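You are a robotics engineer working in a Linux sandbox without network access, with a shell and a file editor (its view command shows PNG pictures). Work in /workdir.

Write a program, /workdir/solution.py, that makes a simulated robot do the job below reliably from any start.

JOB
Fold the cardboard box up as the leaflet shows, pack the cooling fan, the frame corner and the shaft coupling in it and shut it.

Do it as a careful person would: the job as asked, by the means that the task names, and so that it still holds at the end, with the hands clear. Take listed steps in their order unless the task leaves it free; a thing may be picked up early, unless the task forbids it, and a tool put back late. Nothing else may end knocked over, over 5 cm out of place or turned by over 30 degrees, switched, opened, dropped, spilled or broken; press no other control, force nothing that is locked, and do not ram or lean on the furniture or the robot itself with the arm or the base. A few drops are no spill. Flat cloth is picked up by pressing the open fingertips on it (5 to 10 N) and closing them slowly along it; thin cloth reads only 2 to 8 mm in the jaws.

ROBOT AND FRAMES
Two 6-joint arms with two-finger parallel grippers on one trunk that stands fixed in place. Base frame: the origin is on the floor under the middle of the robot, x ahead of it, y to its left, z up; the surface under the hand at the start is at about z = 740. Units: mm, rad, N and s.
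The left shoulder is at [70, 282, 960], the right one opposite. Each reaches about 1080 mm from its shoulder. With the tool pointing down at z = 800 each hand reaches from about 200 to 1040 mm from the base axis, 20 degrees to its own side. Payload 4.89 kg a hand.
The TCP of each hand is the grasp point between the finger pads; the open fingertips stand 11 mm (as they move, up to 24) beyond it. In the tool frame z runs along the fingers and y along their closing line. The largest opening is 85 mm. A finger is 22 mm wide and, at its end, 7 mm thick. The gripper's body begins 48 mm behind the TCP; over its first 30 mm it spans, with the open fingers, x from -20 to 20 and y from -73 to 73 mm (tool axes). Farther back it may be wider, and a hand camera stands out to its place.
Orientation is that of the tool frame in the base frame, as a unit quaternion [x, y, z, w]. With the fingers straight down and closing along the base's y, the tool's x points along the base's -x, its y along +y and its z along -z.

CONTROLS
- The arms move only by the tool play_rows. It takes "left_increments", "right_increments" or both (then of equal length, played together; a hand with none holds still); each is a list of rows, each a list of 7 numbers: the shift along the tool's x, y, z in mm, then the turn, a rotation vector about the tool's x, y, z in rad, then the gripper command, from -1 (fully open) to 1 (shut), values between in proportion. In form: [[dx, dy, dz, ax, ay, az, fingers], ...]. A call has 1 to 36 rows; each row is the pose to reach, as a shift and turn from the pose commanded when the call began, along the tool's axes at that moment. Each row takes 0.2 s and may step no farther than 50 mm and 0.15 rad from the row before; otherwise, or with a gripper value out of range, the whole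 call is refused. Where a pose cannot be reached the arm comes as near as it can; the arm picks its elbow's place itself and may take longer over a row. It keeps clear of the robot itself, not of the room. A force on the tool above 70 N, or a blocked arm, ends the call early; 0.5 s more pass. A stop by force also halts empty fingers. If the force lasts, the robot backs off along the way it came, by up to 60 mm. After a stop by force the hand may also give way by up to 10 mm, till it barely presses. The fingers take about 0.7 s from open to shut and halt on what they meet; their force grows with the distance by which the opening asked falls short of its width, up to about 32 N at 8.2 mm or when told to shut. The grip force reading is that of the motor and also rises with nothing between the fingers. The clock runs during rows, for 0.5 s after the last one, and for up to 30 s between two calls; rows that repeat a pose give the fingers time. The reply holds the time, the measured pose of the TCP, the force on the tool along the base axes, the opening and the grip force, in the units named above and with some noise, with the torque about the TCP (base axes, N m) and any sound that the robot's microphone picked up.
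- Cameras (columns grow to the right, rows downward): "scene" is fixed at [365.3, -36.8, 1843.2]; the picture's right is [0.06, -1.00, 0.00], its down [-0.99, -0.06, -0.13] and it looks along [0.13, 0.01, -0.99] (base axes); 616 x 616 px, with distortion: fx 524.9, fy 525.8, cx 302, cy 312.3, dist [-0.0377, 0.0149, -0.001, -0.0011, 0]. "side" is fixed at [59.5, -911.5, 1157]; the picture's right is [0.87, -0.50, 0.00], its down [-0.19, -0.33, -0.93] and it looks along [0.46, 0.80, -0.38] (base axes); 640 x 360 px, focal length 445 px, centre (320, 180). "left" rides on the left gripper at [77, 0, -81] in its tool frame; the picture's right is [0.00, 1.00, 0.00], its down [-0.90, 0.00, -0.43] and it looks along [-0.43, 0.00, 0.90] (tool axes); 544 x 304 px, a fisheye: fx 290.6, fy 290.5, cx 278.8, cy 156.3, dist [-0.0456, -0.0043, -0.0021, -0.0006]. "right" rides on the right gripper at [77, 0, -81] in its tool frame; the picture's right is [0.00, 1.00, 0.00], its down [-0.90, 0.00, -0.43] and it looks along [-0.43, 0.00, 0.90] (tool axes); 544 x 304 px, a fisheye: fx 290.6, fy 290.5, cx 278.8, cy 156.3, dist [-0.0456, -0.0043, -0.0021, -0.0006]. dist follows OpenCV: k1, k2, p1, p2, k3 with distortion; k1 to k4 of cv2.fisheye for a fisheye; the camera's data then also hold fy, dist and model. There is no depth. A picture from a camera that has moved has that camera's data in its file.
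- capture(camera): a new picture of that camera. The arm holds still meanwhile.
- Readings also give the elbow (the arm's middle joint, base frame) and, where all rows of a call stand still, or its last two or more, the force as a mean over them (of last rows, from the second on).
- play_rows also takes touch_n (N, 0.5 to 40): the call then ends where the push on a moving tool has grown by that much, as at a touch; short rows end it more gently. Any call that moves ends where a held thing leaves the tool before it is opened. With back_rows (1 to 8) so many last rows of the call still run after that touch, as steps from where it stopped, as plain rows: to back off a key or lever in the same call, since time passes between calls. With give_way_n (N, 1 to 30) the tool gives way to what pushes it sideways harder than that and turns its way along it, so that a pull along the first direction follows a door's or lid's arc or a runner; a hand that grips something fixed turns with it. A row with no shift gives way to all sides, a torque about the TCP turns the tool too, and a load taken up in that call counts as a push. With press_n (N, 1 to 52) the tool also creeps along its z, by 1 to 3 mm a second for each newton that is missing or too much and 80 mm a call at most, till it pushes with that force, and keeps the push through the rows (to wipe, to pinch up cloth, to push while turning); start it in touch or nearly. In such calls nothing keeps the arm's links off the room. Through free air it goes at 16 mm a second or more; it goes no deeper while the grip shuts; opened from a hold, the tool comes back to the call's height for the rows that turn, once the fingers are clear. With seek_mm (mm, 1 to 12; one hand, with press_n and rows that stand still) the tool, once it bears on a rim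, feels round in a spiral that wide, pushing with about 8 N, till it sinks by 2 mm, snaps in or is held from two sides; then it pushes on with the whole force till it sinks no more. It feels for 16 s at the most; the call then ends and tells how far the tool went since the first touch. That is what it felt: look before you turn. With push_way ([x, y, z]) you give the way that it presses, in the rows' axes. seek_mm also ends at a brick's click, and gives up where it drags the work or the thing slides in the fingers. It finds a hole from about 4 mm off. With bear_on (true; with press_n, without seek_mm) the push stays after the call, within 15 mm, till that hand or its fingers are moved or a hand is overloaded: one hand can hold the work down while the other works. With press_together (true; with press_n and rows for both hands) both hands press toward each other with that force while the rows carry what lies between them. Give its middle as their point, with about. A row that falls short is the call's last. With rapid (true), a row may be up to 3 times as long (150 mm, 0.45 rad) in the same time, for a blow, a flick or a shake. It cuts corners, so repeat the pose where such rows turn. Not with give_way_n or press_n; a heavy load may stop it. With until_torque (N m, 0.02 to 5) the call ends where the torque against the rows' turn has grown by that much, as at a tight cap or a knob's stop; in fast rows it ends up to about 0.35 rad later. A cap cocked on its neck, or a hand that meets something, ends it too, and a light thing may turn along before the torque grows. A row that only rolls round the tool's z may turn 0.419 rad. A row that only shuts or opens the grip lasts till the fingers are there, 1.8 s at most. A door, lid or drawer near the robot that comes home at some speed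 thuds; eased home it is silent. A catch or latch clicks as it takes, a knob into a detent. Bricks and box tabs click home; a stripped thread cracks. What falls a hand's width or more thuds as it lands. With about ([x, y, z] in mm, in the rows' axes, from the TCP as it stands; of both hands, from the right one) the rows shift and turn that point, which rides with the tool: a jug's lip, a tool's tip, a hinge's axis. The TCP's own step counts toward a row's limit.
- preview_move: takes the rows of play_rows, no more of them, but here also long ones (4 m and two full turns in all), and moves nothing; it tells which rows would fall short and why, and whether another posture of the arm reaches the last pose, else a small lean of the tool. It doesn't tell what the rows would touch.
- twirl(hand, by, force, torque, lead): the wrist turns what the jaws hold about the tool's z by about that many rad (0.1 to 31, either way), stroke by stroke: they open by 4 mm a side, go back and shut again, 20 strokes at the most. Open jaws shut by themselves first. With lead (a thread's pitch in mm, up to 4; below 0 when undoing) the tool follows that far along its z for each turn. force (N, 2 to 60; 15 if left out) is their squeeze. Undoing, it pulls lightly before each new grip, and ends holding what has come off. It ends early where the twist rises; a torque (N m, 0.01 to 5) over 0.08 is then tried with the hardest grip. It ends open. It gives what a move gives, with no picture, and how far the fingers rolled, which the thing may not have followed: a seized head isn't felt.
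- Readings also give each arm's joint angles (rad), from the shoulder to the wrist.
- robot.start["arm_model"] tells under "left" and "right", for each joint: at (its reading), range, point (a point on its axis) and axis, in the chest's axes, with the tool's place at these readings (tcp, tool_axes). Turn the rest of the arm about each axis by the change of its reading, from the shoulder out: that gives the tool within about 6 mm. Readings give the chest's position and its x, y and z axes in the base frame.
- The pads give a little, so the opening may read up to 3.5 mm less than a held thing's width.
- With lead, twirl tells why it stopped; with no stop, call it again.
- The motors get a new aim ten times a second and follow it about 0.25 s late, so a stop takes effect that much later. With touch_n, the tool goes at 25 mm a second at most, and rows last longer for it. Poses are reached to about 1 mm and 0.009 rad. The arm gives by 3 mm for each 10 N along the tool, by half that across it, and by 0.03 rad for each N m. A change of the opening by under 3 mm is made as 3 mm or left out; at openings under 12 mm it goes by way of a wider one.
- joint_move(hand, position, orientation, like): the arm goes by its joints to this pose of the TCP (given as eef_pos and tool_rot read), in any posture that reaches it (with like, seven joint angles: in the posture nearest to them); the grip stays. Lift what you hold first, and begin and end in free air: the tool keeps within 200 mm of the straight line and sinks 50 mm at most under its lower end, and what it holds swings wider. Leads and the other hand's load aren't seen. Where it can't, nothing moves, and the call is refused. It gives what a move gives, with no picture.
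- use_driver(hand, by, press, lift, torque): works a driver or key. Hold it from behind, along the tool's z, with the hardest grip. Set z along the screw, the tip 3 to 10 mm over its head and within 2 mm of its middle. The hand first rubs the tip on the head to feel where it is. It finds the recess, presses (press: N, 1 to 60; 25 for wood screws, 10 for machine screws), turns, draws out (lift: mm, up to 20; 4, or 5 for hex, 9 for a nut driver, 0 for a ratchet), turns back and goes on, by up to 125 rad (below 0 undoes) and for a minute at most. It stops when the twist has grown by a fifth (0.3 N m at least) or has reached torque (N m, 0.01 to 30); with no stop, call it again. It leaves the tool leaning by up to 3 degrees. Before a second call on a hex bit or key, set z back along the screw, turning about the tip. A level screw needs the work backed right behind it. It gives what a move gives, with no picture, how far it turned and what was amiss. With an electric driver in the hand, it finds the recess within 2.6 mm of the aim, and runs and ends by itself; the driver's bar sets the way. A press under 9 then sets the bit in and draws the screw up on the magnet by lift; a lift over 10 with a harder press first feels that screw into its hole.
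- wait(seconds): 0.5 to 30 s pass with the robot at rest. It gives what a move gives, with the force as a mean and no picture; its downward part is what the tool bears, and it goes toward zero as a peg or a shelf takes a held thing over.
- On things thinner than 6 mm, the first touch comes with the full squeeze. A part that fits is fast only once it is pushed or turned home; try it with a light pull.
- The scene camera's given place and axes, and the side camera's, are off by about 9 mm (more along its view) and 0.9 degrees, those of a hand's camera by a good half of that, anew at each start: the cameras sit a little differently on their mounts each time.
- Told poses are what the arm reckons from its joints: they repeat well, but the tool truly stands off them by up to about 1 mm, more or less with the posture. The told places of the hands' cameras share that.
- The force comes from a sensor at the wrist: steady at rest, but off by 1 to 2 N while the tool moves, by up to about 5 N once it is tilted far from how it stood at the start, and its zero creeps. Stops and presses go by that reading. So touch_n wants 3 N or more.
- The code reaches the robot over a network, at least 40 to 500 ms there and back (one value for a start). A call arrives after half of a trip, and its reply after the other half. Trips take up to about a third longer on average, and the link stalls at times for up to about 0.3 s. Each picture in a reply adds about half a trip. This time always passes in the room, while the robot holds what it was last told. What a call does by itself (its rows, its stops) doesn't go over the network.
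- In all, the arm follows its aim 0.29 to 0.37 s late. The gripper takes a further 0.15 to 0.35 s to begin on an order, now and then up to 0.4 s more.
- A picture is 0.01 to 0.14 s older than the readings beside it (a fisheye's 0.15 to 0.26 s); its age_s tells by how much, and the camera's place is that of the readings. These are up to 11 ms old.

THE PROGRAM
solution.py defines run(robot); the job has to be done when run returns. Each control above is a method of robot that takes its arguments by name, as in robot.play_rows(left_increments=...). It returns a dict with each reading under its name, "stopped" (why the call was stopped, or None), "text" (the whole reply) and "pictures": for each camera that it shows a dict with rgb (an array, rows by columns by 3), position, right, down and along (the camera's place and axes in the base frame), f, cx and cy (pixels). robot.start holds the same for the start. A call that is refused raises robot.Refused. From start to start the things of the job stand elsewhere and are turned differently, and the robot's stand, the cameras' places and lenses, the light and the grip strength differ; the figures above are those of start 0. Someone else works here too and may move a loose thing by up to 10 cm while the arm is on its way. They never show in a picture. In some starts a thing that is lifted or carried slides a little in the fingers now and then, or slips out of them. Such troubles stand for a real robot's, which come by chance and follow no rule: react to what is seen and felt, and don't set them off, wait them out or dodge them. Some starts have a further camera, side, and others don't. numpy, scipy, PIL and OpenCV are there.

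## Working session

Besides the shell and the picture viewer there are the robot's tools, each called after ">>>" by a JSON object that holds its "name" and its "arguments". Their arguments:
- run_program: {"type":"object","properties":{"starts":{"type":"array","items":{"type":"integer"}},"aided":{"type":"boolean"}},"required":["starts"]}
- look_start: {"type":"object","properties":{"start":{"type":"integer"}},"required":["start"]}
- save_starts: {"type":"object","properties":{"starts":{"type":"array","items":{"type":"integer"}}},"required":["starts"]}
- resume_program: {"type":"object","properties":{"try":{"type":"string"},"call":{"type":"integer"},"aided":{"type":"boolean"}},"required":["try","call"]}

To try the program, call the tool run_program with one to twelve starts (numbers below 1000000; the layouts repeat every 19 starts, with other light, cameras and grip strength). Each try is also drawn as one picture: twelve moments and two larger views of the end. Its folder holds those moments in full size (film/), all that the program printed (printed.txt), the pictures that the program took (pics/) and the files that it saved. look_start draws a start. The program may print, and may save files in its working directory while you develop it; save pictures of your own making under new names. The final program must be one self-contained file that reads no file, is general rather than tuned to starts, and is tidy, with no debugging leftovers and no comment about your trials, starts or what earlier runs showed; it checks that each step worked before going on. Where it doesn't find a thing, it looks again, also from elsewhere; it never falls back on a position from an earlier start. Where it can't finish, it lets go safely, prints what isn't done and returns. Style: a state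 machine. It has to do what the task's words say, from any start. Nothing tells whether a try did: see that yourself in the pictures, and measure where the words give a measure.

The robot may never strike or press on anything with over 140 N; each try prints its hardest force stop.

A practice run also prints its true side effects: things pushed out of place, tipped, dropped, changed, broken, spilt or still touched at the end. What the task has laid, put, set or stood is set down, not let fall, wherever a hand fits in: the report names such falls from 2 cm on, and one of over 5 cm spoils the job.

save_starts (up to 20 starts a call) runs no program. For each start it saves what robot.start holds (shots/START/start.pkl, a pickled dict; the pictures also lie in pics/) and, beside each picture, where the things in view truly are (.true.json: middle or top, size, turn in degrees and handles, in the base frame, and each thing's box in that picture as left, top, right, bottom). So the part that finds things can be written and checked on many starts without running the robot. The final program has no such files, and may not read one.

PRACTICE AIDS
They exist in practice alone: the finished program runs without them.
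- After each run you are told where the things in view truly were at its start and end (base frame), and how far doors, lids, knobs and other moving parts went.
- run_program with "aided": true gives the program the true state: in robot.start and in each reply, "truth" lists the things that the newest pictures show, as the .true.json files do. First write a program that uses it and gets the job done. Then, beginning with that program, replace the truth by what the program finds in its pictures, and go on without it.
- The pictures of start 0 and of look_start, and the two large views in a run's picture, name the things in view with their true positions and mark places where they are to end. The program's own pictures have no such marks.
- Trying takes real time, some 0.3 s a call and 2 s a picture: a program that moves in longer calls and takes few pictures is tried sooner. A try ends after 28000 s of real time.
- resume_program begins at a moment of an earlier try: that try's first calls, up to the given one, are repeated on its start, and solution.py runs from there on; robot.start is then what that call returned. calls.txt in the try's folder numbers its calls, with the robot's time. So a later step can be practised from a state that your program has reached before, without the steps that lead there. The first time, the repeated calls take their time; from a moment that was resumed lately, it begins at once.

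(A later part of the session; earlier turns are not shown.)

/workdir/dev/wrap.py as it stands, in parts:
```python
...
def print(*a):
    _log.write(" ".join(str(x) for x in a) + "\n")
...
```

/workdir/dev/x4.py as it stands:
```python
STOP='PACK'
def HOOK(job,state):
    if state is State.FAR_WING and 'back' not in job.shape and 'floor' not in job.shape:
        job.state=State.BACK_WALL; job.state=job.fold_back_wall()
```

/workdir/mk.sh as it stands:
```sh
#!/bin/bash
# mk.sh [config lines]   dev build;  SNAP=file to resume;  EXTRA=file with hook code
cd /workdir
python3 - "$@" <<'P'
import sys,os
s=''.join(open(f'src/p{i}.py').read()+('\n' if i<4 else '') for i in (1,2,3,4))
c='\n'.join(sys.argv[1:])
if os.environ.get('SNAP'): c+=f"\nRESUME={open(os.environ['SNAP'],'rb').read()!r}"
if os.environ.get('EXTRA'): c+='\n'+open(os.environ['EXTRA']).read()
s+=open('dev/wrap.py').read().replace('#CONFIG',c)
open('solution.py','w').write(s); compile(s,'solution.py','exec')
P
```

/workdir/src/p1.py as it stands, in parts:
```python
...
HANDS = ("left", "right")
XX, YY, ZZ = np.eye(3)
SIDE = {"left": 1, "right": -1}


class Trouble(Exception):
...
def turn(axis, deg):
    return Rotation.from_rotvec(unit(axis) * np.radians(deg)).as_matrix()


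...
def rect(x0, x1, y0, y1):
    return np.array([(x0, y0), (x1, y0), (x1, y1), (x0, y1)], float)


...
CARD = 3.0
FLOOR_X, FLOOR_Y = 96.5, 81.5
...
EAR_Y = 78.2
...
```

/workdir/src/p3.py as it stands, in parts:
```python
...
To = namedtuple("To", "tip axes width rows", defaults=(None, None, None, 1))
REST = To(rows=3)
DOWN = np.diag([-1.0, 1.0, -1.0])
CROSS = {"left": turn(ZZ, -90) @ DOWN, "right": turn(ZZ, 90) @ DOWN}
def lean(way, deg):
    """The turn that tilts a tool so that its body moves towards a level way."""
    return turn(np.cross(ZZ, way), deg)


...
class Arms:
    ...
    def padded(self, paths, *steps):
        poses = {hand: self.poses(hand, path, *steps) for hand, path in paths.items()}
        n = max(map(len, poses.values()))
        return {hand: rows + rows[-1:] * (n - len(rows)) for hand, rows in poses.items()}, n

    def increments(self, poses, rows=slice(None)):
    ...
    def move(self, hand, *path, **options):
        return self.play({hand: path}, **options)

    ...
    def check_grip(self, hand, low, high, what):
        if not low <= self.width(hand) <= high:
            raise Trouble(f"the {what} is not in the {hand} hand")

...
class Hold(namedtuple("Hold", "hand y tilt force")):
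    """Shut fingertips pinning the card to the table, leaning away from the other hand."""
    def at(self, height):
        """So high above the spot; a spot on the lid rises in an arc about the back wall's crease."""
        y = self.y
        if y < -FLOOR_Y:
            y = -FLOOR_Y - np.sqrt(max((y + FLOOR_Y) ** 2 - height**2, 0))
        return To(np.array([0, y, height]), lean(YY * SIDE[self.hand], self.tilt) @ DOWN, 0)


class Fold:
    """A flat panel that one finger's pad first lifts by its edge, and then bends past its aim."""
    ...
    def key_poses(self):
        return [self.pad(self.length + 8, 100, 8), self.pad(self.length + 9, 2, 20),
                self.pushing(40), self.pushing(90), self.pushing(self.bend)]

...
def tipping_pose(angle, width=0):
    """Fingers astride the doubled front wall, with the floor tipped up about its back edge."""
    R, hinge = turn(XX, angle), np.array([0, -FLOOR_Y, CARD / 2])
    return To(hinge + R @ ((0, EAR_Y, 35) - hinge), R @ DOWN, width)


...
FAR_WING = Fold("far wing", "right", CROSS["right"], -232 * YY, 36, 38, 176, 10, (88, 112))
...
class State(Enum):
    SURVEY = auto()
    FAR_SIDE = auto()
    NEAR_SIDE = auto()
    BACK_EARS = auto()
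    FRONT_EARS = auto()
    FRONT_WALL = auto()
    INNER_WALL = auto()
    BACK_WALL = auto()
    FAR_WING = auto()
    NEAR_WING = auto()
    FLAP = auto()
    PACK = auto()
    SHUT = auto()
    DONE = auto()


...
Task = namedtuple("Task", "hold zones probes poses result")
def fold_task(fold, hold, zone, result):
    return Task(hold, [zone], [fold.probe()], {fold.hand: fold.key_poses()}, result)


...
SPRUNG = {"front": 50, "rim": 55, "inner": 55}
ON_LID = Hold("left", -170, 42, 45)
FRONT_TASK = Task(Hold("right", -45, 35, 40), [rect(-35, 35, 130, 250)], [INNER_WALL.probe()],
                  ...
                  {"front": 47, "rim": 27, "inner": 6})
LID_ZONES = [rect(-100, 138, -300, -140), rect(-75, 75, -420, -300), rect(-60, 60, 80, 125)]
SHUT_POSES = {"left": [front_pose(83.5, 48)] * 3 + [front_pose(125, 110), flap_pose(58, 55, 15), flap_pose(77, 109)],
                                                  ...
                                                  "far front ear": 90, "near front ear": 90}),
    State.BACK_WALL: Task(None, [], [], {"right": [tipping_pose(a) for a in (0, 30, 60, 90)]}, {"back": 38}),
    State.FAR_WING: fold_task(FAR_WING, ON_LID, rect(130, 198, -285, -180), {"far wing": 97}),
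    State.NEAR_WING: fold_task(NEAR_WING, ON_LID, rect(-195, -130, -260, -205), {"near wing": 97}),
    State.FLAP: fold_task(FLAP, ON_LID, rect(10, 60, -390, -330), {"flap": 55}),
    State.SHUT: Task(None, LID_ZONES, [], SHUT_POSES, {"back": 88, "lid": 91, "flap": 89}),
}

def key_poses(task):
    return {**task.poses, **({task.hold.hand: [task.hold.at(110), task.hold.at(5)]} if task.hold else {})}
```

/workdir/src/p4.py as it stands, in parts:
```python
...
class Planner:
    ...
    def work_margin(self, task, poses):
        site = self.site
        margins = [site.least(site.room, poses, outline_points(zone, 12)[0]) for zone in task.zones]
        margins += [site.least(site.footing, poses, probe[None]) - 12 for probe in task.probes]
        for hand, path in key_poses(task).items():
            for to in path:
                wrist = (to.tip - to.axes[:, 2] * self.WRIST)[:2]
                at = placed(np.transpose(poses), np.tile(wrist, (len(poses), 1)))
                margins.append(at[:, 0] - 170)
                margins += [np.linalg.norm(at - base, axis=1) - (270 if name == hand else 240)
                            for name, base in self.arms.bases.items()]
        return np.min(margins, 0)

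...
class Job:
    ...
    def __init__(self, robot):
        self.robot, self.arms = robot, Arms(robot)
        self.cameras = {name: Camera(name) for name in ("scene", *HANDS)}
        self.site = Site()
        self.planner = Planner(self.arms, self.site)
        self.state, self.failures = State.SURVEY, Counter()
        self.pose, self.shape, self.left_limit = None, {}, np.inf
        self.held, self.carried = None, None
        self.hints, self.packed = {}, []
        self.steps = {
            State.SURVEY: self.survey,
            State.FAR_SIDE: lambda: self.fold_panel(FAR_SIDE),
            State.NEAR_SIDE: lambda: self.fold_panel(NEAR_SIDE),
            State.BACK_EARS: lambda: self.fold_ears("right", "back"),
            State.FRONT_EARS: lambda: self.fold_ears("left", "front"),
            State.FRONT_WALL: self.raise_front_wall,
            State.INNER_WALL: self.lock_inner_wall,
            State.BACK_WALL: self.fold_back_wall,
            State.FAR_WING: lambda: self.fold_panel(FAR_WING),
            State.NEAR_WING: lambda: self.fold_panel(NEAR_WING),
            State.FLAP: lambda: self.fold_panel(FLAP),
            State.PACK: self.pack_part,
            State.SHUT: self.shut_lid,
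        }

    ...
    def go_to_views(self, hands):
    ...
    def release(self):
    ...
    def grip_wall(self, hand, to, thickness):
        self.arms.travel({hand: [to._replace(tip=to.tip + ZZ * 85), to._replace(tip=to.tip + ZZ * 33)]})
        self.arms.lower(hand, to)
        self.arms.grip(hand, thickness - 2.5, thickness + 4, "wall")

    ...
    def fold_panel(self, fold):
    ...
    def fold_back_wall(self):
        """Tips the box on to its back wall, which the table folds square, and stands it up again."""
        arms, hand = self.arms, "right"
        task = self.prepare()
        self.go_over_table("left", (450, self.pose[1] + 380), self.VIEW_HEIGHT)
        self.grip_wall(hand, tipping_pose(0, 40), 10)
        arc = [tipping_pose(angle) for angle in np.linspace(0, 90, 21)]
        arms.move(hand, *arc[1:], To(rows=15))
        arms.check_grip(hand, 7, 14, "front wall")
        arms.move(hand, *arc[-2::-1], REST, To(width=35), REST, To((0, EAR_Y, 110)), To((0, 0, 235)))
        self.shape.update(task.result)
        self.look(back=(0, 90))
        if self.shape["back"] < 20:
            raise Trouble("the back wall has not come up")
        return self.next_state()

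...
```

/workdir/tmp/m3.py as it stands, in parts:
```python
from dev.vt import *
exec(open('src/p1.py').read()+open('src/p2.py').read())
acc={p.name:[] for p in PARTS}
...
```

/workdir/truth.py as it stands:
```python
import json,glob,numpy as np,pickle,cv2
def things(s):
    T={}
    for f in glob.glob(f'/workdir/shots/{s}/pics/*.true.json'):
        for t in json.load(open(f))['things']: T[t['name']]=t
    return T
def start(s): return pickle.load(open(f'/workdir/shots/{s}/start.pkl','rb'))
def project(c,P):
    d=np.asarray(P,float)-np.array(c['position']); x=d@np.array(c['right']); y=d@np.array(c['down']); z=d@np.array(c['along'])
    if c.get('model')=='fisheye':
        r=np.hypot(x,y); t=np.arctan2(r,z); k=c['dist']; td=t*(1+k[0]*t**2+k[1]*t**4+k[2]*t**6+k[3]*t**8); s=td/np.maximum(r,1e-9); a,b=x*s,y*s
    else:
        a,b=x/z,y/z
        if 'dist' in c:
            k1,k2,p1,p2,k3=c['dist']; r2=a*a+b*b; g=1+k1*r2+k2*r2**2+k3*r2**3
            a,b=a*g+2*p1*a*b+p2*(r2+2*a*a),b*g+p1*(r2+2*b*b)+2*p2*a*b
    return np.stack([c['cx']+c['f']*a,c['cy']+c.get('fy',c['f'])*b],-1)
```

>>> {"name": "resume_program", "arguments": {"try": "033_start9", "call": 136, "aided": true}}

```text
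start 9: the program ran to its end; ended at 374 s after 338 calls; force stops 0; side effects: none; picture: runs/041_start9/film.png
truly, at the start (base frame, mm): cardboard box middle [420.0, -55.0, 741.0], turned -179.0 degrees; cooling fan middle [543.0, 267.0, 758.0], turned -118.0 degrees; cardboard box inside top [420.0, -57.0, 743.0], turned -179.0 degrees; frame corner middle [472.0, 315.0, 762.0], turned -132.0 degrees; shaft coupling middle [402.0, 363.0, 763.0], turned -124.0 degrees; cardboard box leaflet middle [707.0, -160.0, 873.0], turned -89.0 degrees; cardboard box left side middle [544.0, -52.0, 741.0], turned to 0.0 degrees (shut 90.0, open 0.0); cardboard box left front ear middle [541.0, 56.0, 741.0], turned to -0.0 degrees (shut 90.0, open 0.0); cardboard box left back ear middle [547.0, -160.0, 741.0], turned to 0.0 degrees (shut 90.0, open 0.0); spares board middle [472.0, 315.0, 744.0], turned -124.0 degrees; cardboard box front wall middle [417.0, 54.0, 741.0], turned to -0.0 degrees (shut 90.0, open 0.0); cardboard box wall top middle [416.0, 85.0, 741.0], turned to -0.0 degrees (shut 90.0, open 0.0); cardboard box inner wall middle [415.0, 115.0, 741.0], turned to -0.0 degrees (shut 90.0, open 0.0); cardboard box back wall middle [423.0, -164.0, 741.0], turned to -0.0 degrees (shut 90.0, open 0.0); cardboard box left lid wing middle [539.0, -269.0, 741.0], turned to 0.0 degrees (shut 90.0, open 0.0); cardboard box right side middle [296.0, -58.0, 741.0], turned to 0.0 degrees (shut 90.0, open 0.0)
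truly, at the end (base frame, mm): cardboard box middle [454.0, -216.0, 741.0], turned 179.0 degrees; cooling fan middle [543.0, 267.0, 758.0], turned -118.0 degrees; cardboard box inside top [454.0, -218.0, 743.0], turned 179.0 degrees; frame corner middle [472.0, 315.0, 762.0], turned -132.0 degrees; shaft coupling middle [402.0, 363.0, 763.0], turned -124.0 degrees; cardboard box wall top middle [455.0, -137.0, 796.0], turned to 93.9 degrees (shut 90.0, open 0.0); cardboard box front wall middle [455.0, -134.0, 769.0], turned to 89.5 degrees (shut 90.0, open 0.0); cardboard box inner wall middle [455.0, -141.0, 769.0], turned to 85.3 degrees (shut 90.0, open 0.0); cardboard box right side middle [358.0, -215.0, 769.0], turned to 90.4 degrees (shut 90.0, open 0.0); cardboard box lid middle [452.0, -429.0, 742.0], turned to -0.2 degrees (shut 90.0, open 0.0); cardboard box lid flap middle [450.0, -529.0, 742.0], turned to 0.0 degrees (shut 90.0, open 0.0); cardboard box right lid wing middle [338.0, -431.0, 742.0], turned to 0.2 degrees (shut 90.0, open 0.0); cardboard box left side middle [551.0, -217.0, 769.0], turned to 90.4 degrees (shut 90.0, open 0.0); cardboard box right back ear middle [386.0, -296.0, 769.0], turned to 84.6 degrees (shut 90.0, open 0.0); cardboard box back wall middle [453.0, -325.0, 742.0], turned to 0.1 degrees (shut 90.0, open 0.0); cardboard box left lid wing middle [565.0, -434.0, 742.0], turned to 0.1 degrees (shut 90.0, open 0.0)
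truly, parts that move: cardboard box left side turns from 90 (shut) to 0 (open) degrees: 0 at the start, 0 to 90.4 on the way, 90.4 at the end; cardboard box left front ear turns from 90 (shut) to 0 (open) degrees: -0 at the start, -0 to -0 on the way, -0 at the end; cardboard box left back ear turns from 90 (shut) to 0 (open) degrees: 0 at the start, 0 to 84.8 on the way, 84.8 at the end; cardboard box front wall turns from 90 (shut) to 0 (open) degrees: -0 at the start, -0 to 89.5 on the way, 89.5 at the end; cardboard box wall top turns from 90 (shut) to 0 (open) degrees: -0 at the start, -0 to 93.9 on the way, 93.9 at the end; cardboard box inner wall turns from 90 (shut) to 0 (open) degrees: -0 at the start, -0 to 85.3 on the way, 85.3 at the end; cardboard box back wall turns from 90 (shut) to 0 (open) degrees: -0 at the start, -0 to 0.4 on the way, 0.1 at the end; cardboard box left lid wing turns from 90 (shut) to 0 (open) degrees: 0 at the start, 0 to 0.1 on the way, 0.1 at the end
```

```bash
cd /workdir && cat $(ls -d runs/* | tail -1)/log.txt
```

```text
== FAR_WING #0 323s pics 0 F.back ear=85 N.back ear=85 F.side=90 N.side=90 inner=85 front=90 rim=94 N.front ear=90
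                                             (400, 450, 500, 540) (-330, -260, -190, -120, -50, 20, 80)
swapped -262 42 -204 near wing               1111  1111  1122  122#  12##  2###  ####
swapped -262 42 -204 far wing                1111  1111  1111  2111  ##21  ###2  ####
swapped -270 35 -200 near wing               1111  1111  1222  122#  12##  ####  ####
swapped -270 35 -200 far wing                1111  1111  1111  2111  ##21  ###2  ####
swapped -270 50 -200 near wing               1111  1111  1122  122#  12##  ####  ####
swapped -270 50 -200 far wing                1111  1111  1111  2111  ##21  ###2  ####
hold 20 -170 -232 near wing                  2222  2222  1222  1222  122#  22##  ####
hold 20 -170 -232 far wing                   ##22  ####  ####  ####  ####  ####  ####
hold 20 -170 flap                            ##22  ####  ####  ####  ####  ####  ####
hold 15 -165 -250 near wing                  2222  2222  1222  1222  122#  22##  2###
hold 15 -165 -250 far wing                   #222  ####  ####  ####  ####  ####  ####
hold 15 -165 flap                            #222  ####  ####  ####  ####  ####  ####
24 left hand would fall short: row N, N, N, N, N (row N: joint N at its end (N is at the shoulder); short by N mm and N rad; no clear posture reaches the last pose from here)
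15 left hand would fall short: row N (row N: the arm would meet the other arm; short by N mm and N rad; another posture of the arm reaches the last pose) | right hand would fall short: row N (row N: the arm would meet the other arm; short by N mm and N rad; another posture of the arm reaches the last pose)
11 right hand would fall short: row N, N, N (row N: the arm would meet the robot's body; short by N mm and N rad; another posture of the arm reaches the last pose)
10 left hand would fall short: row N, N, N, N (row N: joint N at its end (N is at the shoulder); short by N mm and N rad; no clear posture reaches the last pose from here)
9 left hand would fall short: row N, N, N, N, N (row N: joint N at its end (N is at the shoulder); short by N mm and N rad; no clear posture reaches the last pose from here; it does with the tool turned by [-N, -N, N] rad about the base axes)
9 left hand would fall short: row N (row N: joint N at its end (N is at the shoulder); short by N mm and N rad; another posture of the arm reaches the last pose)
9 right hand would fall short: row N, N (row N: the arm would meet the robot's body; short by N mm and N rad; another posture of the arm reaches the last pose)
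8 left hand would fall short: row N, N, N, N (row N: joint N at its end (N is at the shoulder); short by N mm and N rad; another posture of the arm reaches the last pose)
7 right hand would fall short: row N (row N: the arm would meet the robot's body; short by N mm and N rad; another posture of the arm reaches the last pose)
6 left hand would fall short: row N, N, N, N, N (row N: the arm would meet the other arm; short by N mm and N rad; no clear posture reaches the last pose from here) | right hand would fall short: row N (row N: the arm would meet the other arm; short by N mm and N rad; another posture of the arm reaches the last pose)
6 left hand would fall short: row N, N, N (row N: joint N at its end (N is at the shoulder); short by N mm and N rad; another posture of the arm reaches the last pose)
4 left hand would fall short: row N (row N: the arm would meet the other arm; short by N mm and N rad; no clear posture reaches the last pose from here; it does with the tool turned by [-N, -N, N] rad about the base axes) | right hand would fall short: row N (row N: the arm would meet the other arm; short by N mm and N rad; another posture of the arm reaches the last pose)
== end #338 330s pics 0 {}
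```

```bash
cd /workdir && cat > dev/x6.py <<'E'
STOP='FAR_WING'
def HOOK(job,state):
    if state: return
    arms=job.arms; job.release(); job.go_to_views(HANDS)
    xs=(400,450,500,540); ys=(-400,-330,-260,-120,-50,20,80)
    def can(frame,paths):
        here, arms.frame = arms.frame, np.asarray(frame, float)
        a = arms.increments(arms.padded(paths, np.inf, np.inf)[0]); arms.frame=here
        t=job.robot.preview_move(**a)["text"]
        if "fall short" not in t: return '#'
        return 'o' if 'other arm' in t else 'b' if 'body' in t else 'j' if 'at its end' in t else 's' if 'itself' in t else '.'
    def row(name,paths,th=0): print(f"{name:44s}",'  '.join(''.join(can((x,y,th),paths) for x in xs) for y in ys))
    print(' '*44,xs,ys)
    for tilt,wl,th in ((42,0,0),(20,0,0),(20,20,0),(15,30,0),(20,0,20),(20,20,20),(20,0,-20),(20,20,-20)):
        hold=Hold('left',-170,tilt,45)
        f=Fold('near wing','right',lean(-YY,wl)@CROSS['right'],-232*YY,36,38,176,10,(88,112))
        row(f"hold {tilt} worker {wl} th {th}",{'right':f.key_poses(),'left':[hold.at(110),hold.at(5)]},th)
    hold=Hold('right',-270,35,45)
    for th in (20,-20):
        f=Fold('near wing','left',CROSS['left'],-200*YY,36,38,176,10,(88,112))
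        row(f"swapped th {th}",{'left':f.key_poses(),'right':[hold.at(110),hold.at(5)]},th)
    print(PX.start['arm_model'])
E
SNAP=runs/033_start9/snap_136_FAR_WING.b64 EXTRA=dev/x6.py ./mk.sh "VERBOSE=1"
```

```text
(no output)
```

>>> {"name": "resume_program", "arguments": {"try": "033_start9", "call": 136}}

```text
start 9: the program ran to its end; ended at 367 s after 282 calls; force stops 0; side effects: none; picture: runs/042_start9/film.png
truly, at the start (base frame, mm): cardboard box middle [420.0, -55.0, 741.0], turned -179.0 degrees; cooling fan middle [543.0, 267.0, 758.0], turned -118.0 degrees; cardboard box inside top [420.0, -57.0, 743.0], turned -179.0 degrees; frame corner middle [472.0, 315.0, 762.0], turned -132.0 degrees; shaft coupling middle [402.0, 363.0, 763.0], turned -124.0 degrees; cardboard box leaflet middle [707.0, -160.0, 873.0], turned -89.0 degrees; cardboard box left side middle [544.0, -52.0, 741.0], turned to 0.0 degrees (shut 90.0, open 0.0); cardboard box left front ear middle [541.0, 56.0, 741.0], turned to -0.0 degrees (shut 90.0, open 0.0); cardboard box left back ear middle [547.0, -160.0, 741.0], turned to 0.0 degrees (shut 90.0, open 0.0); spares board middle [472.0, 315.0, 744.0], turned -124.0 degrees; cardboard box front wall middle [417.0, 54.0, 741.0], turned to -0.0 degrees (shut 90.0, open 0.0); cardboard box wall top middle [416.0, 85.0, 741.0], turned to -0.0 degrees (shut 90.0, open 0.0); cardboard box inner wall middle [415.0, 115.0, 741.0], turned to -0.0 degrees (shut 90.0, open 0.0); cardboard box back wall middle [423.0, -164.0, 741.0], turned to -0.0 degrees (shut 90.0, open 0.0); cardboard box left lid wing middle [539.0, -269.0, 741.0], turned to 0.0 degrees (shut 90.0, open 0.0); cardboard box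 right side middle [296.0, -58.0, 741.0], turned to 0.0 degrees (shut 90.0, open 0.0)
truly, at the end (base frame, mm): cardboard box middle [454.0, -216.0, 741.0], turned 179.0 degrees; cooling fan middle [543.0, 267.0, 758.0], turned -118.0 degrees; cardboard box inside top [454.0, -218.0, 743.0], turned 179.0 degrees; frame corner middle [472.0, 315.0, 762.0], turned -132.0 degrees; shaft coupling middle [402.0, 363.0, 763.0], turned -124.0 degrees; cardboard box wall top middle [455.0, -137.0, 796.0], turned to 93.9 degrees (shut 90.0, open 0.0); cardboard box front wall middle [455.0, -134.0, 769.0], turned to 89.5 degrees (shut 90.0, open 0.0); cardboard box inner wall middle [455.0, -141.0, 769.0], turned to 85.3 degrees (shut 90.0, open 0.0); cardboard box right side middle [358.0, -215.0, 769.0], turned to 90.4 degrees (shut 90.0, open 0.0); cardboard box lid middle [452.0, -429.0, 742.0], turned to -0.2 degrees (shut 90.0, open 0.0); cardboard box lid flap middle [451.0, -529.0, 742.0], turned to 0.0 degrees (shut 90.0, open 0.0); cardboard box right lid wing middle [339.0, -431.0, 742.0], turned to 0.2 degrees (shut 90.0, open 0.0); cardboard box left side middle [551.0, -217.0, 769.0], turned to 90.4 degrees (shut 90.0, open 0.0); cardboard box right back ear middle [386.0, -296.0, 769.0], turned to 84.6 degrees (shut 90.0, open 0.0); cardboard box back wall middle [453.0, -325.0, 742.0], turned to 0.1 degrees (shut 90.0, open 0.0); cardboard box left lid wing middle [565.0, -434.0, 742.0], turned to 0.1 degrees (shut 90.0, open 0.0)
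truly, parts that move: cardboard box left side turns from 90 (shut) to 0 (open) degrees: 0 at the start, 0 to 90.4 on the way, 90.4 at the end; cardboard box left front ear turns from 90 (shut) to 0 (open) degrees: -0 at the start, -0 to -0 on the way, -0 at the end; cardboard box left back ear turns from 90 (shut) to 0 (open) degrees: 0 at the start, 0 to 84.8 on the way, 84.8 at the end; cardboard box front wall turns from 90 (shut) to 0 (open) degrees: -0 at the start, -0 to 89.5 on the way, 89.5 at the end; cardboard box wall top turns from 90 (shut) to 0 (open) degrees: -0 at the start, -0 to 93.9 on the way, 93.9 at the end; cardboard box inner wall turns from 90 (shut) to 0 (open) degrees: -0 at the start, -0 to 85.3 on the way, 85.3 at the end; cardboard box back wall turns from 90 (shut) to 0 (open) degrees: -0 at the start, -0 to 0.4 on the way, 0.1 at the end; cardboard box left lid wing turns from 90 (shut) to 0 (open) degrees: 0 at the start, 0 to 0.1 on the way, 0.1 at the end
```

```bash
cd /workdir && cat $(ls -d runs/* | tail -1)/log.txt; python3 lay.py
```

```text
== FAR_WING #0 323s pics 0 
                                             (400, 450, 500, 540) (-400, -330, -260, -120, -50, 20, 80)
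hold 42 worker 0 th 0                        jbjj  bbb#  obbb  bbbb  bbb#  bb##  ####
hold 20 worker 0 th 0                        jbjj  bbbj  obbb  bbbb  bbb#  bb##  ####
hold 20 worker 20 th 0                       jjjj  jjjj  jbb#  bbbb  bbbb  bbb#  bb##
hold 15 worker 30 th 0                       jjjj  jjjj  jj##  bbbb  bbbb  bbbb  bbb#
hold 20 worker 0 th 20                       jjjj  j#jj  b###  bb##  bb##  b###  ####
hold 20 worker 20 th 20                      jjjj  jjjj  j###  b###  b###  b###  b###
hold 20 worker 0 th -20                      obbb  oobb  bbbb  bbbb  bbb#  bb##  bb##
hold 20 worker 20 th -20                     bbbb  oobb  oobb  bbbb  bbbb  bbbb  bb##
swapped th 20                                oooo  ojoo  oojo  oo##  o###  ####  ####
swapped th -20                               oooo  oooo  oooo  oo##  ob##  bb##  bb##
{'left': {'at': [-0.11938, -0.16546, 0.0, 1.89682, 1.73206, 1.57132, -0.12008], 'range': [[-2.96706, 2.96706], [-1.65806, 1.95477], [0.0, 0.0], [0.03491, 2.86234], [-1.15192, 4.76475], [-2.96706, 2.96706], [-3.05433, 3.05433]], 'point': [[60.0, 420.0, 0.0], [76.4, 283.0, 0.0], [76.4, 283.0, 0.0], [-8.7, 404.7, 419.2], [375.5, 450.8, 356.6], [390.7, 324.7, 356.6], [490.0, 336.7, 256.6]], 'axis': [[0.0, 0.0, -1.0], [-0.1192, 0.9929, 0.0], [0.0, 0.0, 0.0], [-0.1192, 0.9929, 0.0], [0.1192, -0.9929, 0.0], [0.9929, 0.1192, 0.0007], [-0.0007, -0.0007, 1.0]], 'slides': [False, False, False, False, False, False, False], 'tcp': [490.1, 336.8, 114.6], 'tool_axes': [[-1.0, 0.0006, -0.0007], [0.0006, 1.0, 0.0007], [0.0007, 0.0007, -1.0]]}, 'right': {'at': [0.46373, 0.34174, 0.0, 1.43344, 1.77622, 1.57062, 0.46321], 'range': [[-2.96706, 2.96706], [-1.65806, 1.95477], [0.0, 0.0], [0.03491, 2.86234], [-1.15192, 4.76475], [-2.96706, 2.96706], [-3.05433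, 3.05433]], 'point': [[60.0, -420.0, 0.0], [-1.7, -296.6, 0.0], [-1.7, -296.6, 0.0], [184.3, -350.0, 400.4], [527.6, -178.4, 320.9], [470.8, -64.8, 320.9], [560.3, -20.0, 221.0]], 'axis': [[0.0, 0.0, 1.0], [-0.4473, 0.8944, 0.0], [0.0, 0.0, 0.0], [-0.4473, 0.8944, 0.0], [0.4473, -0.8944, 0.0], [-0.8944, -0.4473, -0.0011], [0.0009, 0.0007, -1.0]], 'slides': [False, False, False, False, False, False, False], 'tcp': [560.4, -19.9, 79.0], 'tool_axes': [[-1.0, -0.0005, -0.0009], [-0.0005, 1.0, 0.0007], [0.0009, 0.0007, -1.0]]}}
== end #282 330s pics 0 {}
0 [ 424. -193.] -1 leaflet yaw -4.0 gap side 144 ears 153 138 wing 151 grip [679.8, 332.6, 985.0] [620.1, -209.7, 1068.0] foot x at y=-100,-300 [728, 714]
1 [ 445. -116.] 20 leaflet yaw 16.0 gap side 82 ears 93 73 wing 84 grip [581.5, 290.1, 1069.4] [633.1, -275.8, 996.2] foot x at y=-100,-300 [685, 742]
2 [ 429. -149.] 26 leaflet yaw -12.0 gap side 160 ears 256 88 wing 38 grip [549.2, 232.5, 1061.4] [698.0, -240.9, 975.8] foot x at y=-100,-300 [738, 695]
3 [ 506. -252.] 22 leaflet yaw 6.0 gap side 54 ears 97 21 wing 10 grip [615.2, 212.7, 994.7] [569.9, -258.3, 1065.8] foot x at y=-100,-300 [696, 717]
4 [ 482. -260.] -20 leaflet yaw -11.0 gap side 149 ears 124 167 wing 201 grip [707.0, 370.1, 977.3] [581.2, -246.4, 1023.5] foot x at y=-100,-300 [814, 776]
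5 [ 472. -186.] -6 leaflet yaw -13.0 gap side 98 ears 117 84 wing 89 grip [558.9, 282.1, 1034.5] [602.5, -308.0, 1018.2] foot x at y=-100,-300 [750, 704]
6 [456. -87.] -30 leaflet yaw -6.0 gap side 119 ears 55 167 wing 225 grip [563.7, 465.3, 1055.8] [551.4, -97.5, 1057.9] foot x at y=-100,-300 [706, 685]
7 [ 423. -250.] -25 leaflet yaw 2.0 gap side 98 ears 27 151 wing 214 grip [644.8, 280.6, 1046.3] [586.4, -278.6, 995.6] foot x at y=-100,-300 [642, 649]
8 [ 431. -305.] 35 leaflet yaw -2.0 gap side 135 ears 229 64 wing 17 grip [554.2, 88.1, 1058.8] [634.0, -469.5, 991.5] foot x at y=-100,-300 [707, 700]
9 [420. -55.] 1 leaflet yaw 1.0 gap side 37 ears 37 37 wing 55 grip [490.2, 336.9, 1074.5] [560.4, -19.7, 1039.1] foot x at y=-100,-300 [609, 613]
11 [ 382. -161.] 10 leaflet yaw 3.0 gap side 105 ears 124 90 wing 96 grip [597.4, 281.2, 1080.2] [679.6, -319.8, 975.1] foot x at y=-100,-300 [637, 648]
12 [397. -55.] -1 leaflet yaw -6.0 gap side 125 ears 138 115 wing 124 grip [571.2, 433.3, 1025.7] [627.8, -7.6, 981.0] foot x at y=-100,-300 [672, 651]
14 [480. -55.] 19 leaflet yaw -6.0 gap side 111 ears 177 62 wing 34 grip [515.5, 440.3, 985.7] [550.3, -105.4, 1057.7] foot x at y=-100,-300 [734, 713]
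15 [428. -38.] 2 leaflet yaw -15.0 gap side 172 ears 218 138 wing 125 grip [500.7, 343.1, 1049.6] [543.1, -138.3, 1050.3] foot x at y=-100,-300 [746, 693]
16 [ 405. -161.] -16 leaflet yaw 7.0 gap side 79 ears 18 125 wing 182 grip [625.1, 354.5, 1017.3] [638.7, -190.7, 1081.3] foot x at y=-100,-300 [610, 635]
17 [ 534. -306.] -3 leaflet yaw -2.0 gap side 35 ears 33 37 wing 57 grip [537.2, 159.7, 992.9] [540.8, -276.9, 1065.7] foot x at y=-100,-300 [728, 721]
18 [ 412. -149.] 8 leaflet yaw 1.0 gap side 19 ears 38 5 wing 10 grip [513.1, 225.6, 1007.3] [570.1, -258.2, 976.6] foot x at y=-100,-300 [584, 587]
```

View /workdir/tmp/a.png

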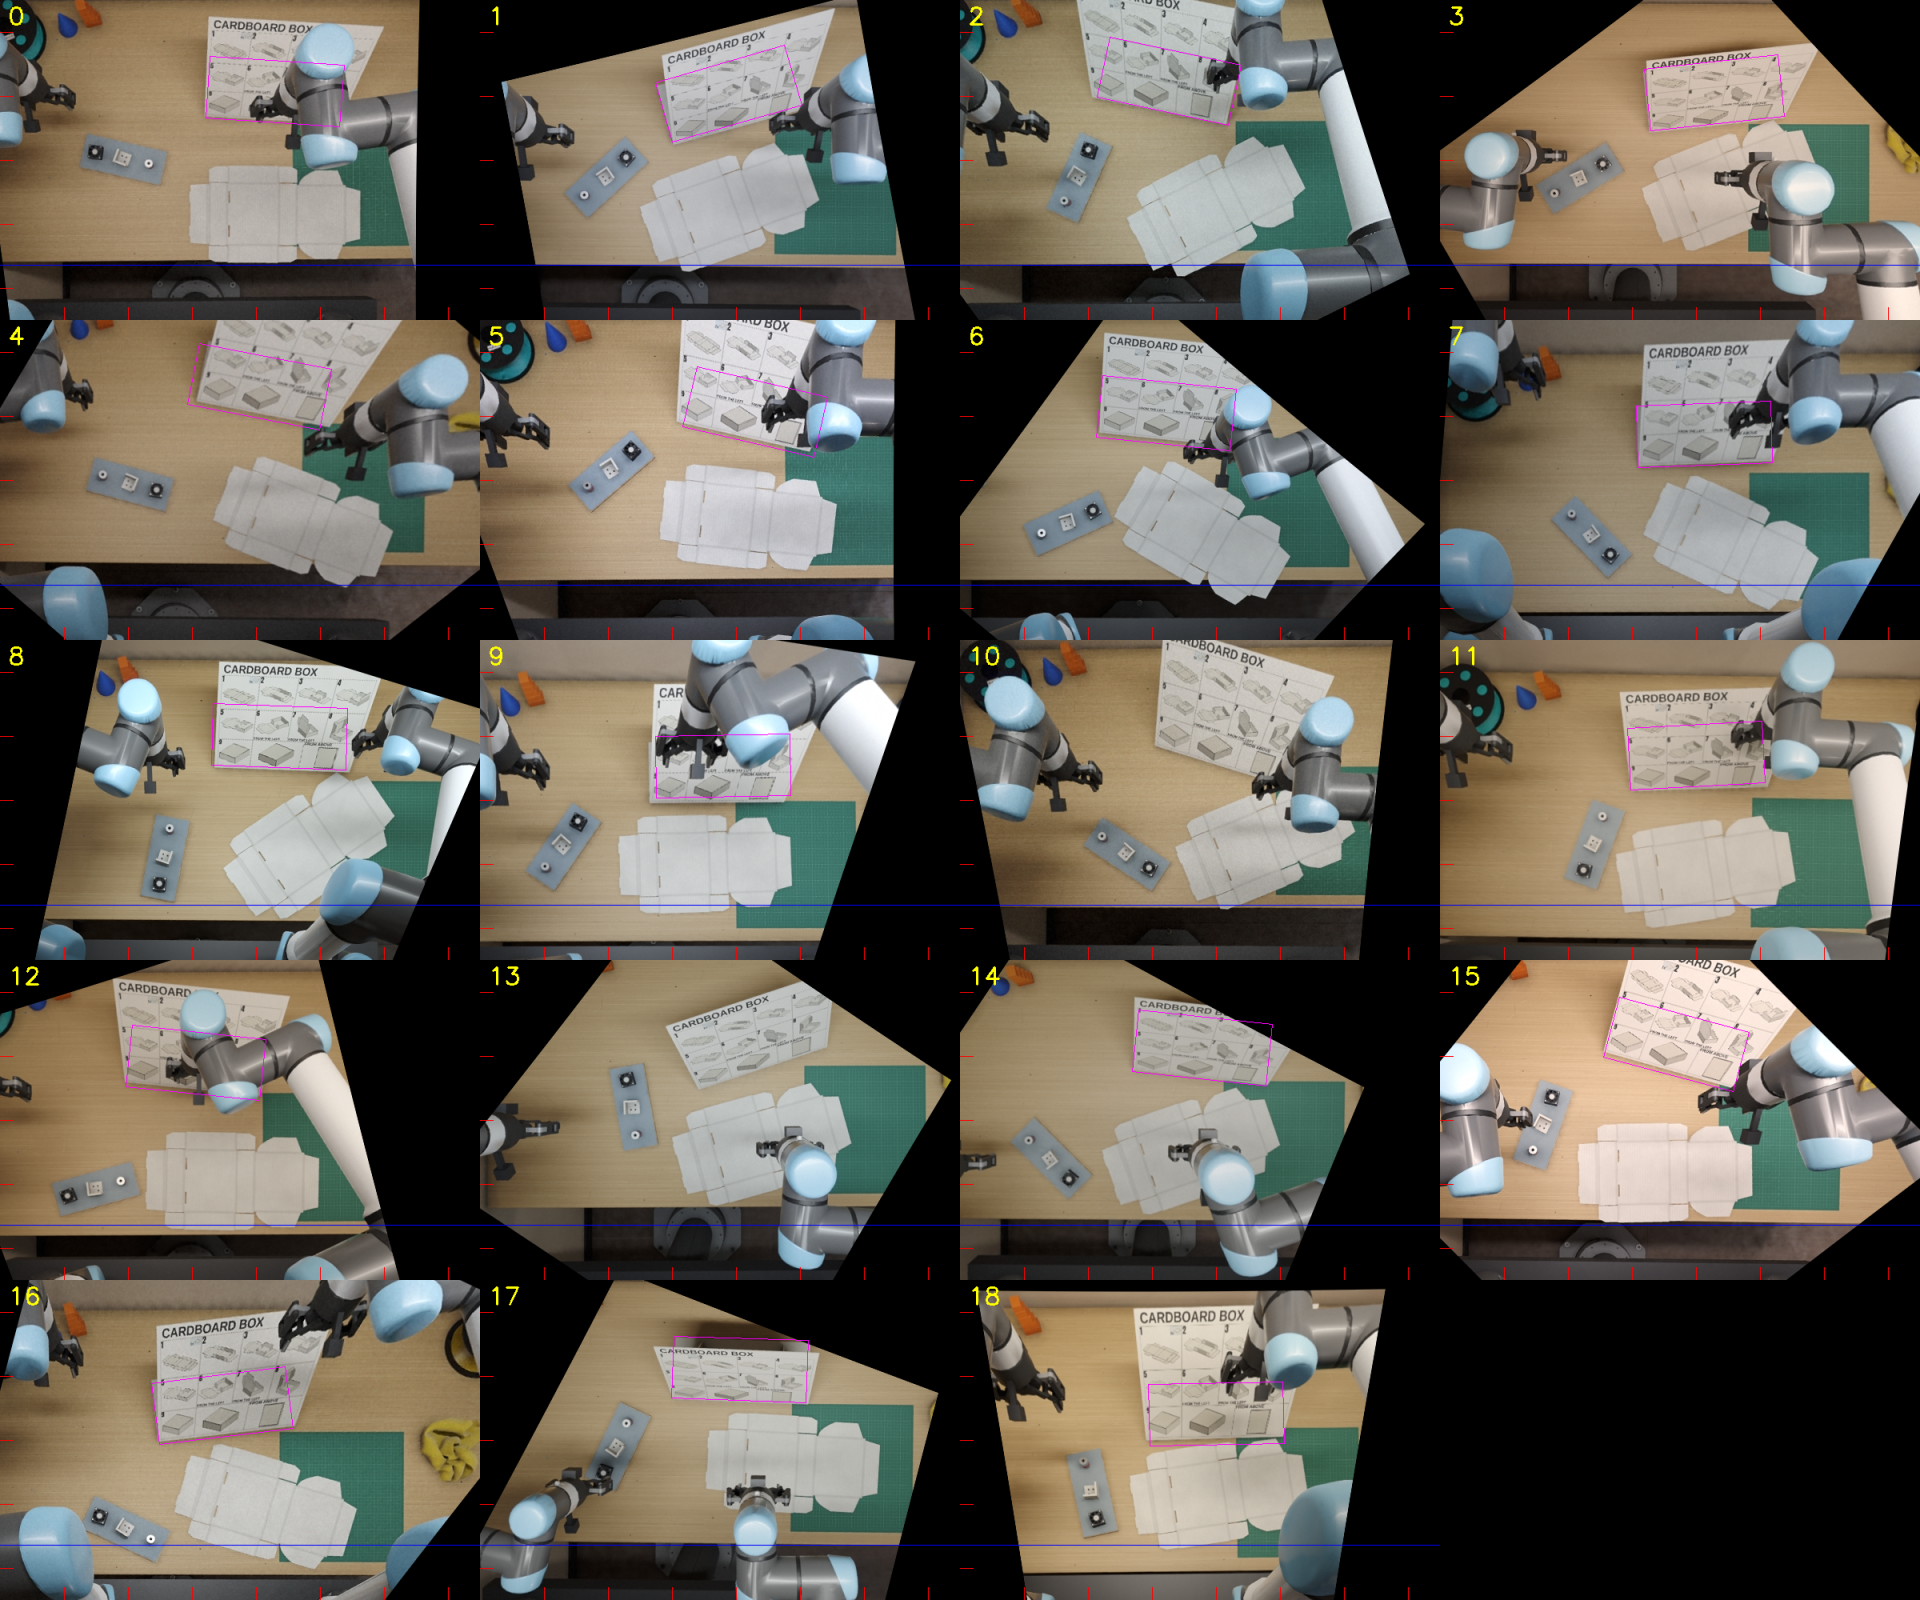

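```bash
cd /workdir && python3 - <<'E'
import re
p=open('src/p3.py').read()
p=p.replace('''    """Fingers astride the doubled front wall, with the floor tipped up about its back edge."""
    R, hinge = turn(XX, angle), np.array([0, -FLOOR_Y, CARD / 2])
    return To(hinge + R @ ((0, EAR_Y, 35) - hinge), R @ DOWN, width)''','''    """Fingers astride the far wall, with the floor tipped up about its back edge."""
    R, hinge = turn(XX, angle), np.array([0, -FLOOR_Y, CARD / 2])
    return To(hinge + R @ ((FLOOR_X, 25, 35) - hinge), R @ lean(YY, 30) @ CROSS["right"], width)''')
p=p.replace('''    FAR_WING = auto()
    NEAR_WING = auto()
    FLAP = auto()
''','''    FAR_WING = auto()
    FLAP = auto()
    NEAR_WING = auto()
''')
p=p.replace('ON_LID = Hold("left", -170, 42, 45)','ON_LID = Hold("left", -170, 20, 45)')
p=p.replace('''    State.BACK_WALL: Task(None, [], [], {"right": [tipping_pose(a) for a in (0, 30, 60, 90)]}, {"back": 38}),''',
'''    State.BACK_WALL: Task(None, [rect(100, 150, 0, 70)], [(0, -200)], {"right": [tipping_pose(a) for a in (0, 30, 60, 90)]},
                          {"back": 33}),''')
p=p.replace('''    State.NEAR_WING: fold_task(NEAR_WING, ON_LID, rect(-195, -130, -260, -205), {"near wing": 97}),
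    State.FLAP: fold_task(FLAP, ON_LID, rect(10, 60, -390, -330), {"flap": 55}),
''','''    State.FLAP: fold_task(FLAP, ON_LID, rect(10, 60, -390, -330), {"flap": 55}),
    State.NEAR_WING: fold_task(NEAR_WING, ON_LID, rect(-195, -130, -260, -205), {"near wing": 97}),
''')
p=p.replace('[(0, -200)], {"right": [tipping','[], {"right": [tipping')
open('src/p3.py','w').write(p)
p=open('src/p4.py').read()
p=p.replace('''            State.NEAR_WING: lambda: self.fold_panel(NEAR_WING),
            State.FLAP: lambda: self.fold_panel(FLAP),
''','''            State.FLAP: lambda: self.fold_panel(FLAP),
            State.NEAR_WING: lambda: self.fold_panel(NEAR_WING),
''')
p=p.replace('''                margins.append(at[:, 0] - 170)
                margins += [np.linalg.norm(at - base, axis=1) - (270 if name == hand else 240)
                            for name, base in self.arms.bases.items()]
''','''                own, other = (np.linalg.norm(at - self.arms.bases[name], axis=1) for name in (hand, OTHER[hand]))
                margins += [at[:, 0] - 170, own - 270, 925 - own, other - 240]
''')
p=p.replace('self.grip_wall(hand, tipping_pose(0, 40), 10)','self.grip_wall(hand, tipping_pose(0, 40), 4)')
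p=p.replace('''        arms.check_grip(hand, 7, 14, "front wall")
        arms.move(hand, *arc[-2::-1], REST, To(width=35), REST, To((0, EAR_Y, 110)), To((0, 0, 235)))
''','''        arms.check_grip(hand, 1.5, 8, "far wall")
        arms.move(hand, *arc[-2::-1], REST, To(width=35), REST, To(arc[0].tip + ZZ * 75), To((0, -60, 235), DOWN))
''')
open('src/p4.py','w').write(p)
p=open('src/p1.py').read()
p=p.replace('SIDE = {"left": 1, "right": -1}\n','SIDE = {"left": 1, "right": -1}\nOTHER = {"left": "right", "right": "left"}\n')
open('src/p1.py','w').write(p)
E
SNAP=runs/033_start9/snap_136_FAR_WING.b64 EXTRA=dev/x4.py ./mk.sh "VERBOSE=2"
```

```text
(no output)
```

>>> {"name": "resume_program", "arguments": {"try": "033_start9", "call": 136, "aided": true}}

```text
start 9: the program ran to its end; ended at 369 s after 93 calls; force stops 0; side effects: none; picture: runs/043_start9/film.png
truly, at the start (base frame, mm): cardboard box middle [420.0, -55.0, 741.0], turned -179.0 degrees; cooling fan middle [543.0, 267.0, 758.0], turned -118.0 degrees; cardboard box inside top [420.0, -57.0, 743.0], turned -179.0 degrees; frame corner middle [472.0, 315.0, 762.0], turned -132.0 degrees; shaft coupling middle [402.0, 363.0, 763.0], turned -124.0 degrees; cardboard box leaflet middle [707.0, -160.0, 873.0], turned -89.0 degrees; cardboard box left side middle [544.0, -52.0, 741.0], turned to 0.0 degrees (shut 90.0, open 0.0); cardboard box left front ear middle [541.0, 56.0, 741.0], turned to -0.0 degrees (shut 90.0, open 0.0); cardboard box left back ear middle [547.0, -160.0, 741.0], turned to 0.0 degrees (shut 90.0, open 0.0); spares board middle [472.0, 315.0, 744.0], turned -124.0 degrees; cardboard box front wall middle [417.0, 54.0, 741.0], turned to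 -0.0 degrees (shut 90.0, open 0.0); cardboard box wall top middle [416.0, 85.0, 741.0], turned to -0.0 degrees (shut 90.0, open 0.0); cardboard box inner wall middle [415.0, 115.0, 741.0], turned to -0.0 degrees (shut 90.0, open 0.0); cardboard box back wall middle [423.0, -164.0, 741.0], turned to -0.0 degrees (shut 90.0, open 0.0); cardboard box left lid wing middle [539.0, -269.0, 741.0], turned to 0.0 degrees (shut 90.0, open 0.0); cardboard box right side middle [296.0, -58.0, 741.0], turned to 0.0 degrees (shut 90.0, open 0.0)
truly, at the end (base frame, mm): cardboard box middle [454.0, -216.0, 741.0], turned 179.0 degrees; cooling fan middle [543.0, 267.0, 758.0], turned -118.0 degrees; cardboard box inside top [454.0, -218.0, 743.0], turned 179.0 degrees; frame corner middle [472.0, 315.0, 762.0], turned -132.0 degrees; shaft coupling middle [402.0, 363.0, 763.0], turned -124.0 degrees; cardboard box wall top middle [455.0, -137.0, 796.0], turned to 93.9 degrees (shut 90.0, open 0.0); cardboard box front wall middle [455.0, -134.0, 769.0], turned to 89.5 degrees (shut 90.0, open 0.0); cardboard box inner wall middle [455.0, -141.0, 769.0], turned to 85.3 degrees (shut 90.0, open 0.0); cardboard box right side middle [358.0, -215.0, 769.0], turned to 90.4 degrees (shut 90.0, open 0.0); cardboard box lid middle [452.0, -429.0, 742.0], turned to -0.1 degrees (shut 90.0, open 0.0); cardboard box lid flap middle [450.0, -529.0, 742.0], turned to 0.0 degrees (shut 90.0, open 0.0); cardboard box right lid wing middle [338.0, -431.0, 742.0], turned to 0.2 degrees (shut 90.0, open 0.0); cardboard box left side middle [551.0, -217.0, 769.0], turned to 90.4 degrees (shut 90.0, open 0.0); cardboard box right back ear middle [386.0, -296.0, 769.0], turned to 84.6 degrees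 (shut 90.0, open 0.0); cardboard box back wall middle [453.0, -325.0, 742.0], turned to 0.1 degrees (shut 90.0, open 0.0); cardboard box left lid wing middle [565.0, -434.0, 742.0], turned to 0.1 degrees (shut 90.0, open 0.0)
truly, parts that move: cardboard box left side turns from 90 (shut) to 0 (open) degrees: 0 at the start, 0 to 90.4 on the way, 90.4 at the end; cardboard box left front ear turns from 90 (shut) to 0 (open) degrees: -0 at the start, -0 to -0 on the way, -0 at the end; cardboard box left back ear turns from 90 (shut) to 0 (open) degrees: 0 at the start, 0 to 84.8 on the way, 84.8 at the end; cardboard box front wall turns from 90 (shut) to 0 (open) degrees: -0 at the start, -0 to 89.5 on the way, 89.5 at the end; cardboard box wall top turns from 90 (shut) to 0 (open) degrees: -0 at the start, -0 to 93.9 on the way, 93.9 at the end; cardboard box inner wall turns from 90 (shut) to 0 (open) degrees: -0 at the start, -0 to 85.3 on the way, 85.3 at the end; cardboard box back wall turns from 90 (shut) to 0 (open) degrees: -0 at the start, -0 to 0.4 on the way, 0.1 at the end; cardboard box left lid wing turns from 90 (shut) to 0 (open) degrees: 0 at the start, 0 to 0.1 on the way, 0.1 at the end
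```

```bash
cd /workdir && cut -c1-230 $(ls -d runs/* | tail -1)/log.txt
```

```text
== FAR_WING #0 323s pics 0 F.back ear=85 N.back ear=85 F.side=90 N.side=90 inner=85 front=90 rim=94 N.front ear=90
    #2 327s R [  1.5 -44.8 106.5] F[-0.5 -0.  -1. ] w0   
    #3 330s L [-40.2  89.8 235.7] F[-0.6 -0.4  0. ] w85 R [ -40.6 -255.3  234.8] F[-0.   0.9 -0.5] w85   
  #5 330s fit l+r q0.89 [90. 89.] [ 455.3 -216.4   -0.9] moved [ 0.5 -2.  -0.2] err [ 1.3 -0.4  0.1]   0.1s
  plan BACK_WALL from [ 455.3 -216.4   -0.9] margin [5.5] to None  12 previews 0.7s
BACK_WALL: there is no room for this step
    #18 336s L [-41.5  91.8 285.4] F[ 0.5 -1.  -0.6] w85 R [ -40.  -253.2  284.6] F[-0.1  0.2 -0.9] w85   
    #19 337s L [-39.7  90.4 234.7] F[ 0.2 -0.9  0. ] w85 R [ -39.4 -255.3  235.4] F[-0.   0.6  0.3] w85   
  #21 337s fit l+r q0.90 [91. 90.] [ 455.6 -216.4   -1. ] moved [ 0.4 -0.  -0.1] err [ 1.6 -0.4  0. ]   0.1s
== BACK_WALL #21 337s pics 4 
  #23 337s fit l+r q0.90 [90. 89.] [ 455.6 -216.4   -0.9] moved [0. 0. 0.] err [ 1.6 -0.4  0.1]   0.1s
  plan BACK_WALL from [ 455.6 -216.4   -0.9] margin [5.1] to None  12 previews 0.7s
BACK_WALL: there is no room for this step
    #36 343s L [-40.9  90.4 285.1] F[-0.1  0.2 -0.7] w85 R [ -40.  -255.7  285. ] F[ 0.1  0.6 -0.9] w85   
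    #37 345s L [-39.8  90.  234.8] F[-0.2  0.2 -0.1] w85 R [ -40.4 -254.8  235.2] F[-0.3  0.4 -0.1] w85   
  #39 345s fit l+r q0.89 [90. 88.] [ 455.6 -216.4   -0.9] moved [-0.1 -0.1  0. ] err [ 1.6 -0.4  0.1]   0.1s
== BACK_WALL #39 345s pics 8 
  #41 345s fit l+r q0.89 [89. 89.] [ 455.5 -216.4   -0.9] moved [-0.1  0.   0. ] err [ 1.5 -0.4  0.1]   0.1s
  plan BACK_WALL from [ 455.5 -216.4   -0.9] margin [5.3] to None  12 previews 0.8s
BACK_WALL: there is no room for this step
    #54 351s L [-39.6  90.3 284.4] F[-0.2 -0.2 -1.7] w85 R [ -39.7 -254.8  284.9] F[-0.5  0.6 -1. ] w85   
    #55 353s L [-39.7  90.  235.1] F[-0.2  0.1 -0.6] w85 R [ -40.5 -254.7  235.3] F[-0.1  0.7  0.2] w85   
  #57 353s fit l+r q0.90 [90. 90.] [ 455.7 -216.6   -1. ] moved [ 0.2 -0.2 -0.1] err [ 1.7 -0.6 -0. ]   0.1s
== BACK_WALL #57 353s pics 12 
  #59 353s fit l+r q0.89 [88. 89.] [ 455.7 -216.6   -1. ] moved [ 0.  0. -0.] err [ 1.7 -0.6 -0. ]   0.1s
  plan BACK_WALL from [ 455.7 -216.6   -1. ] margin [5.] to None  12 previews 0.7s
BACK_WALL: there is no room for this step
    #72 359s L [-40.1  89.8 285.5] F[ 0.  -0.7 -1.3] w85 R [ -40.2 -254.6  285.2] F[-0.3  0.6 -0.8] w85   
    #73 361s L [-40.1  90.  234.9] F[-0.1 -0.6  0.3] w85 R [ -39.6 -255.3  235.2] F[-0.3  0.2 -0.2] w85   
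  #75 361s fit l+r q0.90 [89. 91.] [ 455.3 -216.4   -0.9] moved [-0.4  0.2  0.1] err [ 1.3 -0.4  0.1]   0.1s
== BACK_WALL #75 361s pics 16 
  #77 361s fit l+r q0.90 [90. 91.] [ 455.3 -216.4   -0.9] moved [ 0.  0. -0.] err [ 1.3 -0.4  0.1]   0.1s
  plan BACK_WALL from [ 455.3 -216.4   -0.9] margin [5.5] to None  12 previews 0.8s
BACK_WALL: there is no room for this step
    #90 367s L [-39.5  90.  284.8] F[ 0.5 -0.6 -0.7] w85 R [ -40.  -255.3  285.1] F[-0.1  0.8 -0.9] w85   
    #91 369s L [-40.1  90.1 234.8] F[-0.2  0.5  0. ] w85 R [ -40.7 -255.2  235.2] F[0.2 0.1 0.2] w85   
  #93 369s fit l+r q0.90 [87. 92.] [ 455.8 -216.2   -1. ] moved [ 0.5  0.2 -0.1] err [ 1.8 -0.2 -0. ]   0.1s
Not done: BACK_WALL, FAR_WING, FLAP, NEAR_WING, PACK, SHUT
== end #93 369s pics 20 {'BACK_WALL0': 5}
```

```bash
cd /workdir && python3 - <<'E'
p=open('src/p3.py').read()
p=p.replace('''    State.BACK_WALL: Task(None, [rect(100, 150, 0, 70)], [], {"right": [tipping_pose(a) for a in (0, 30, 60, 90)]},
                          {"back": 33}),''','''    State.BACK_WALL: Task(None, [rect(100, 140, 0, 70)], [], TIPPING_POSES, {"back": 33}),''')
p=p.replace('''LID_ZONES =''','''TIPPING_POSES = {"left": [To(np.array([30, 370, 235]), DOWN, 85)], "right": [tipping_pose(a) for a in (0, 30, 60, 90)]}
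LID_ZONES =''')
open('src/p3.py','w').write(p)
E
SNAP=runs/033_start9/snap_136_FAR_WING.b64 EXTRA=dev/x4.py ./mk.sh "VERBOSE=2"
```

```text
(no output)
```

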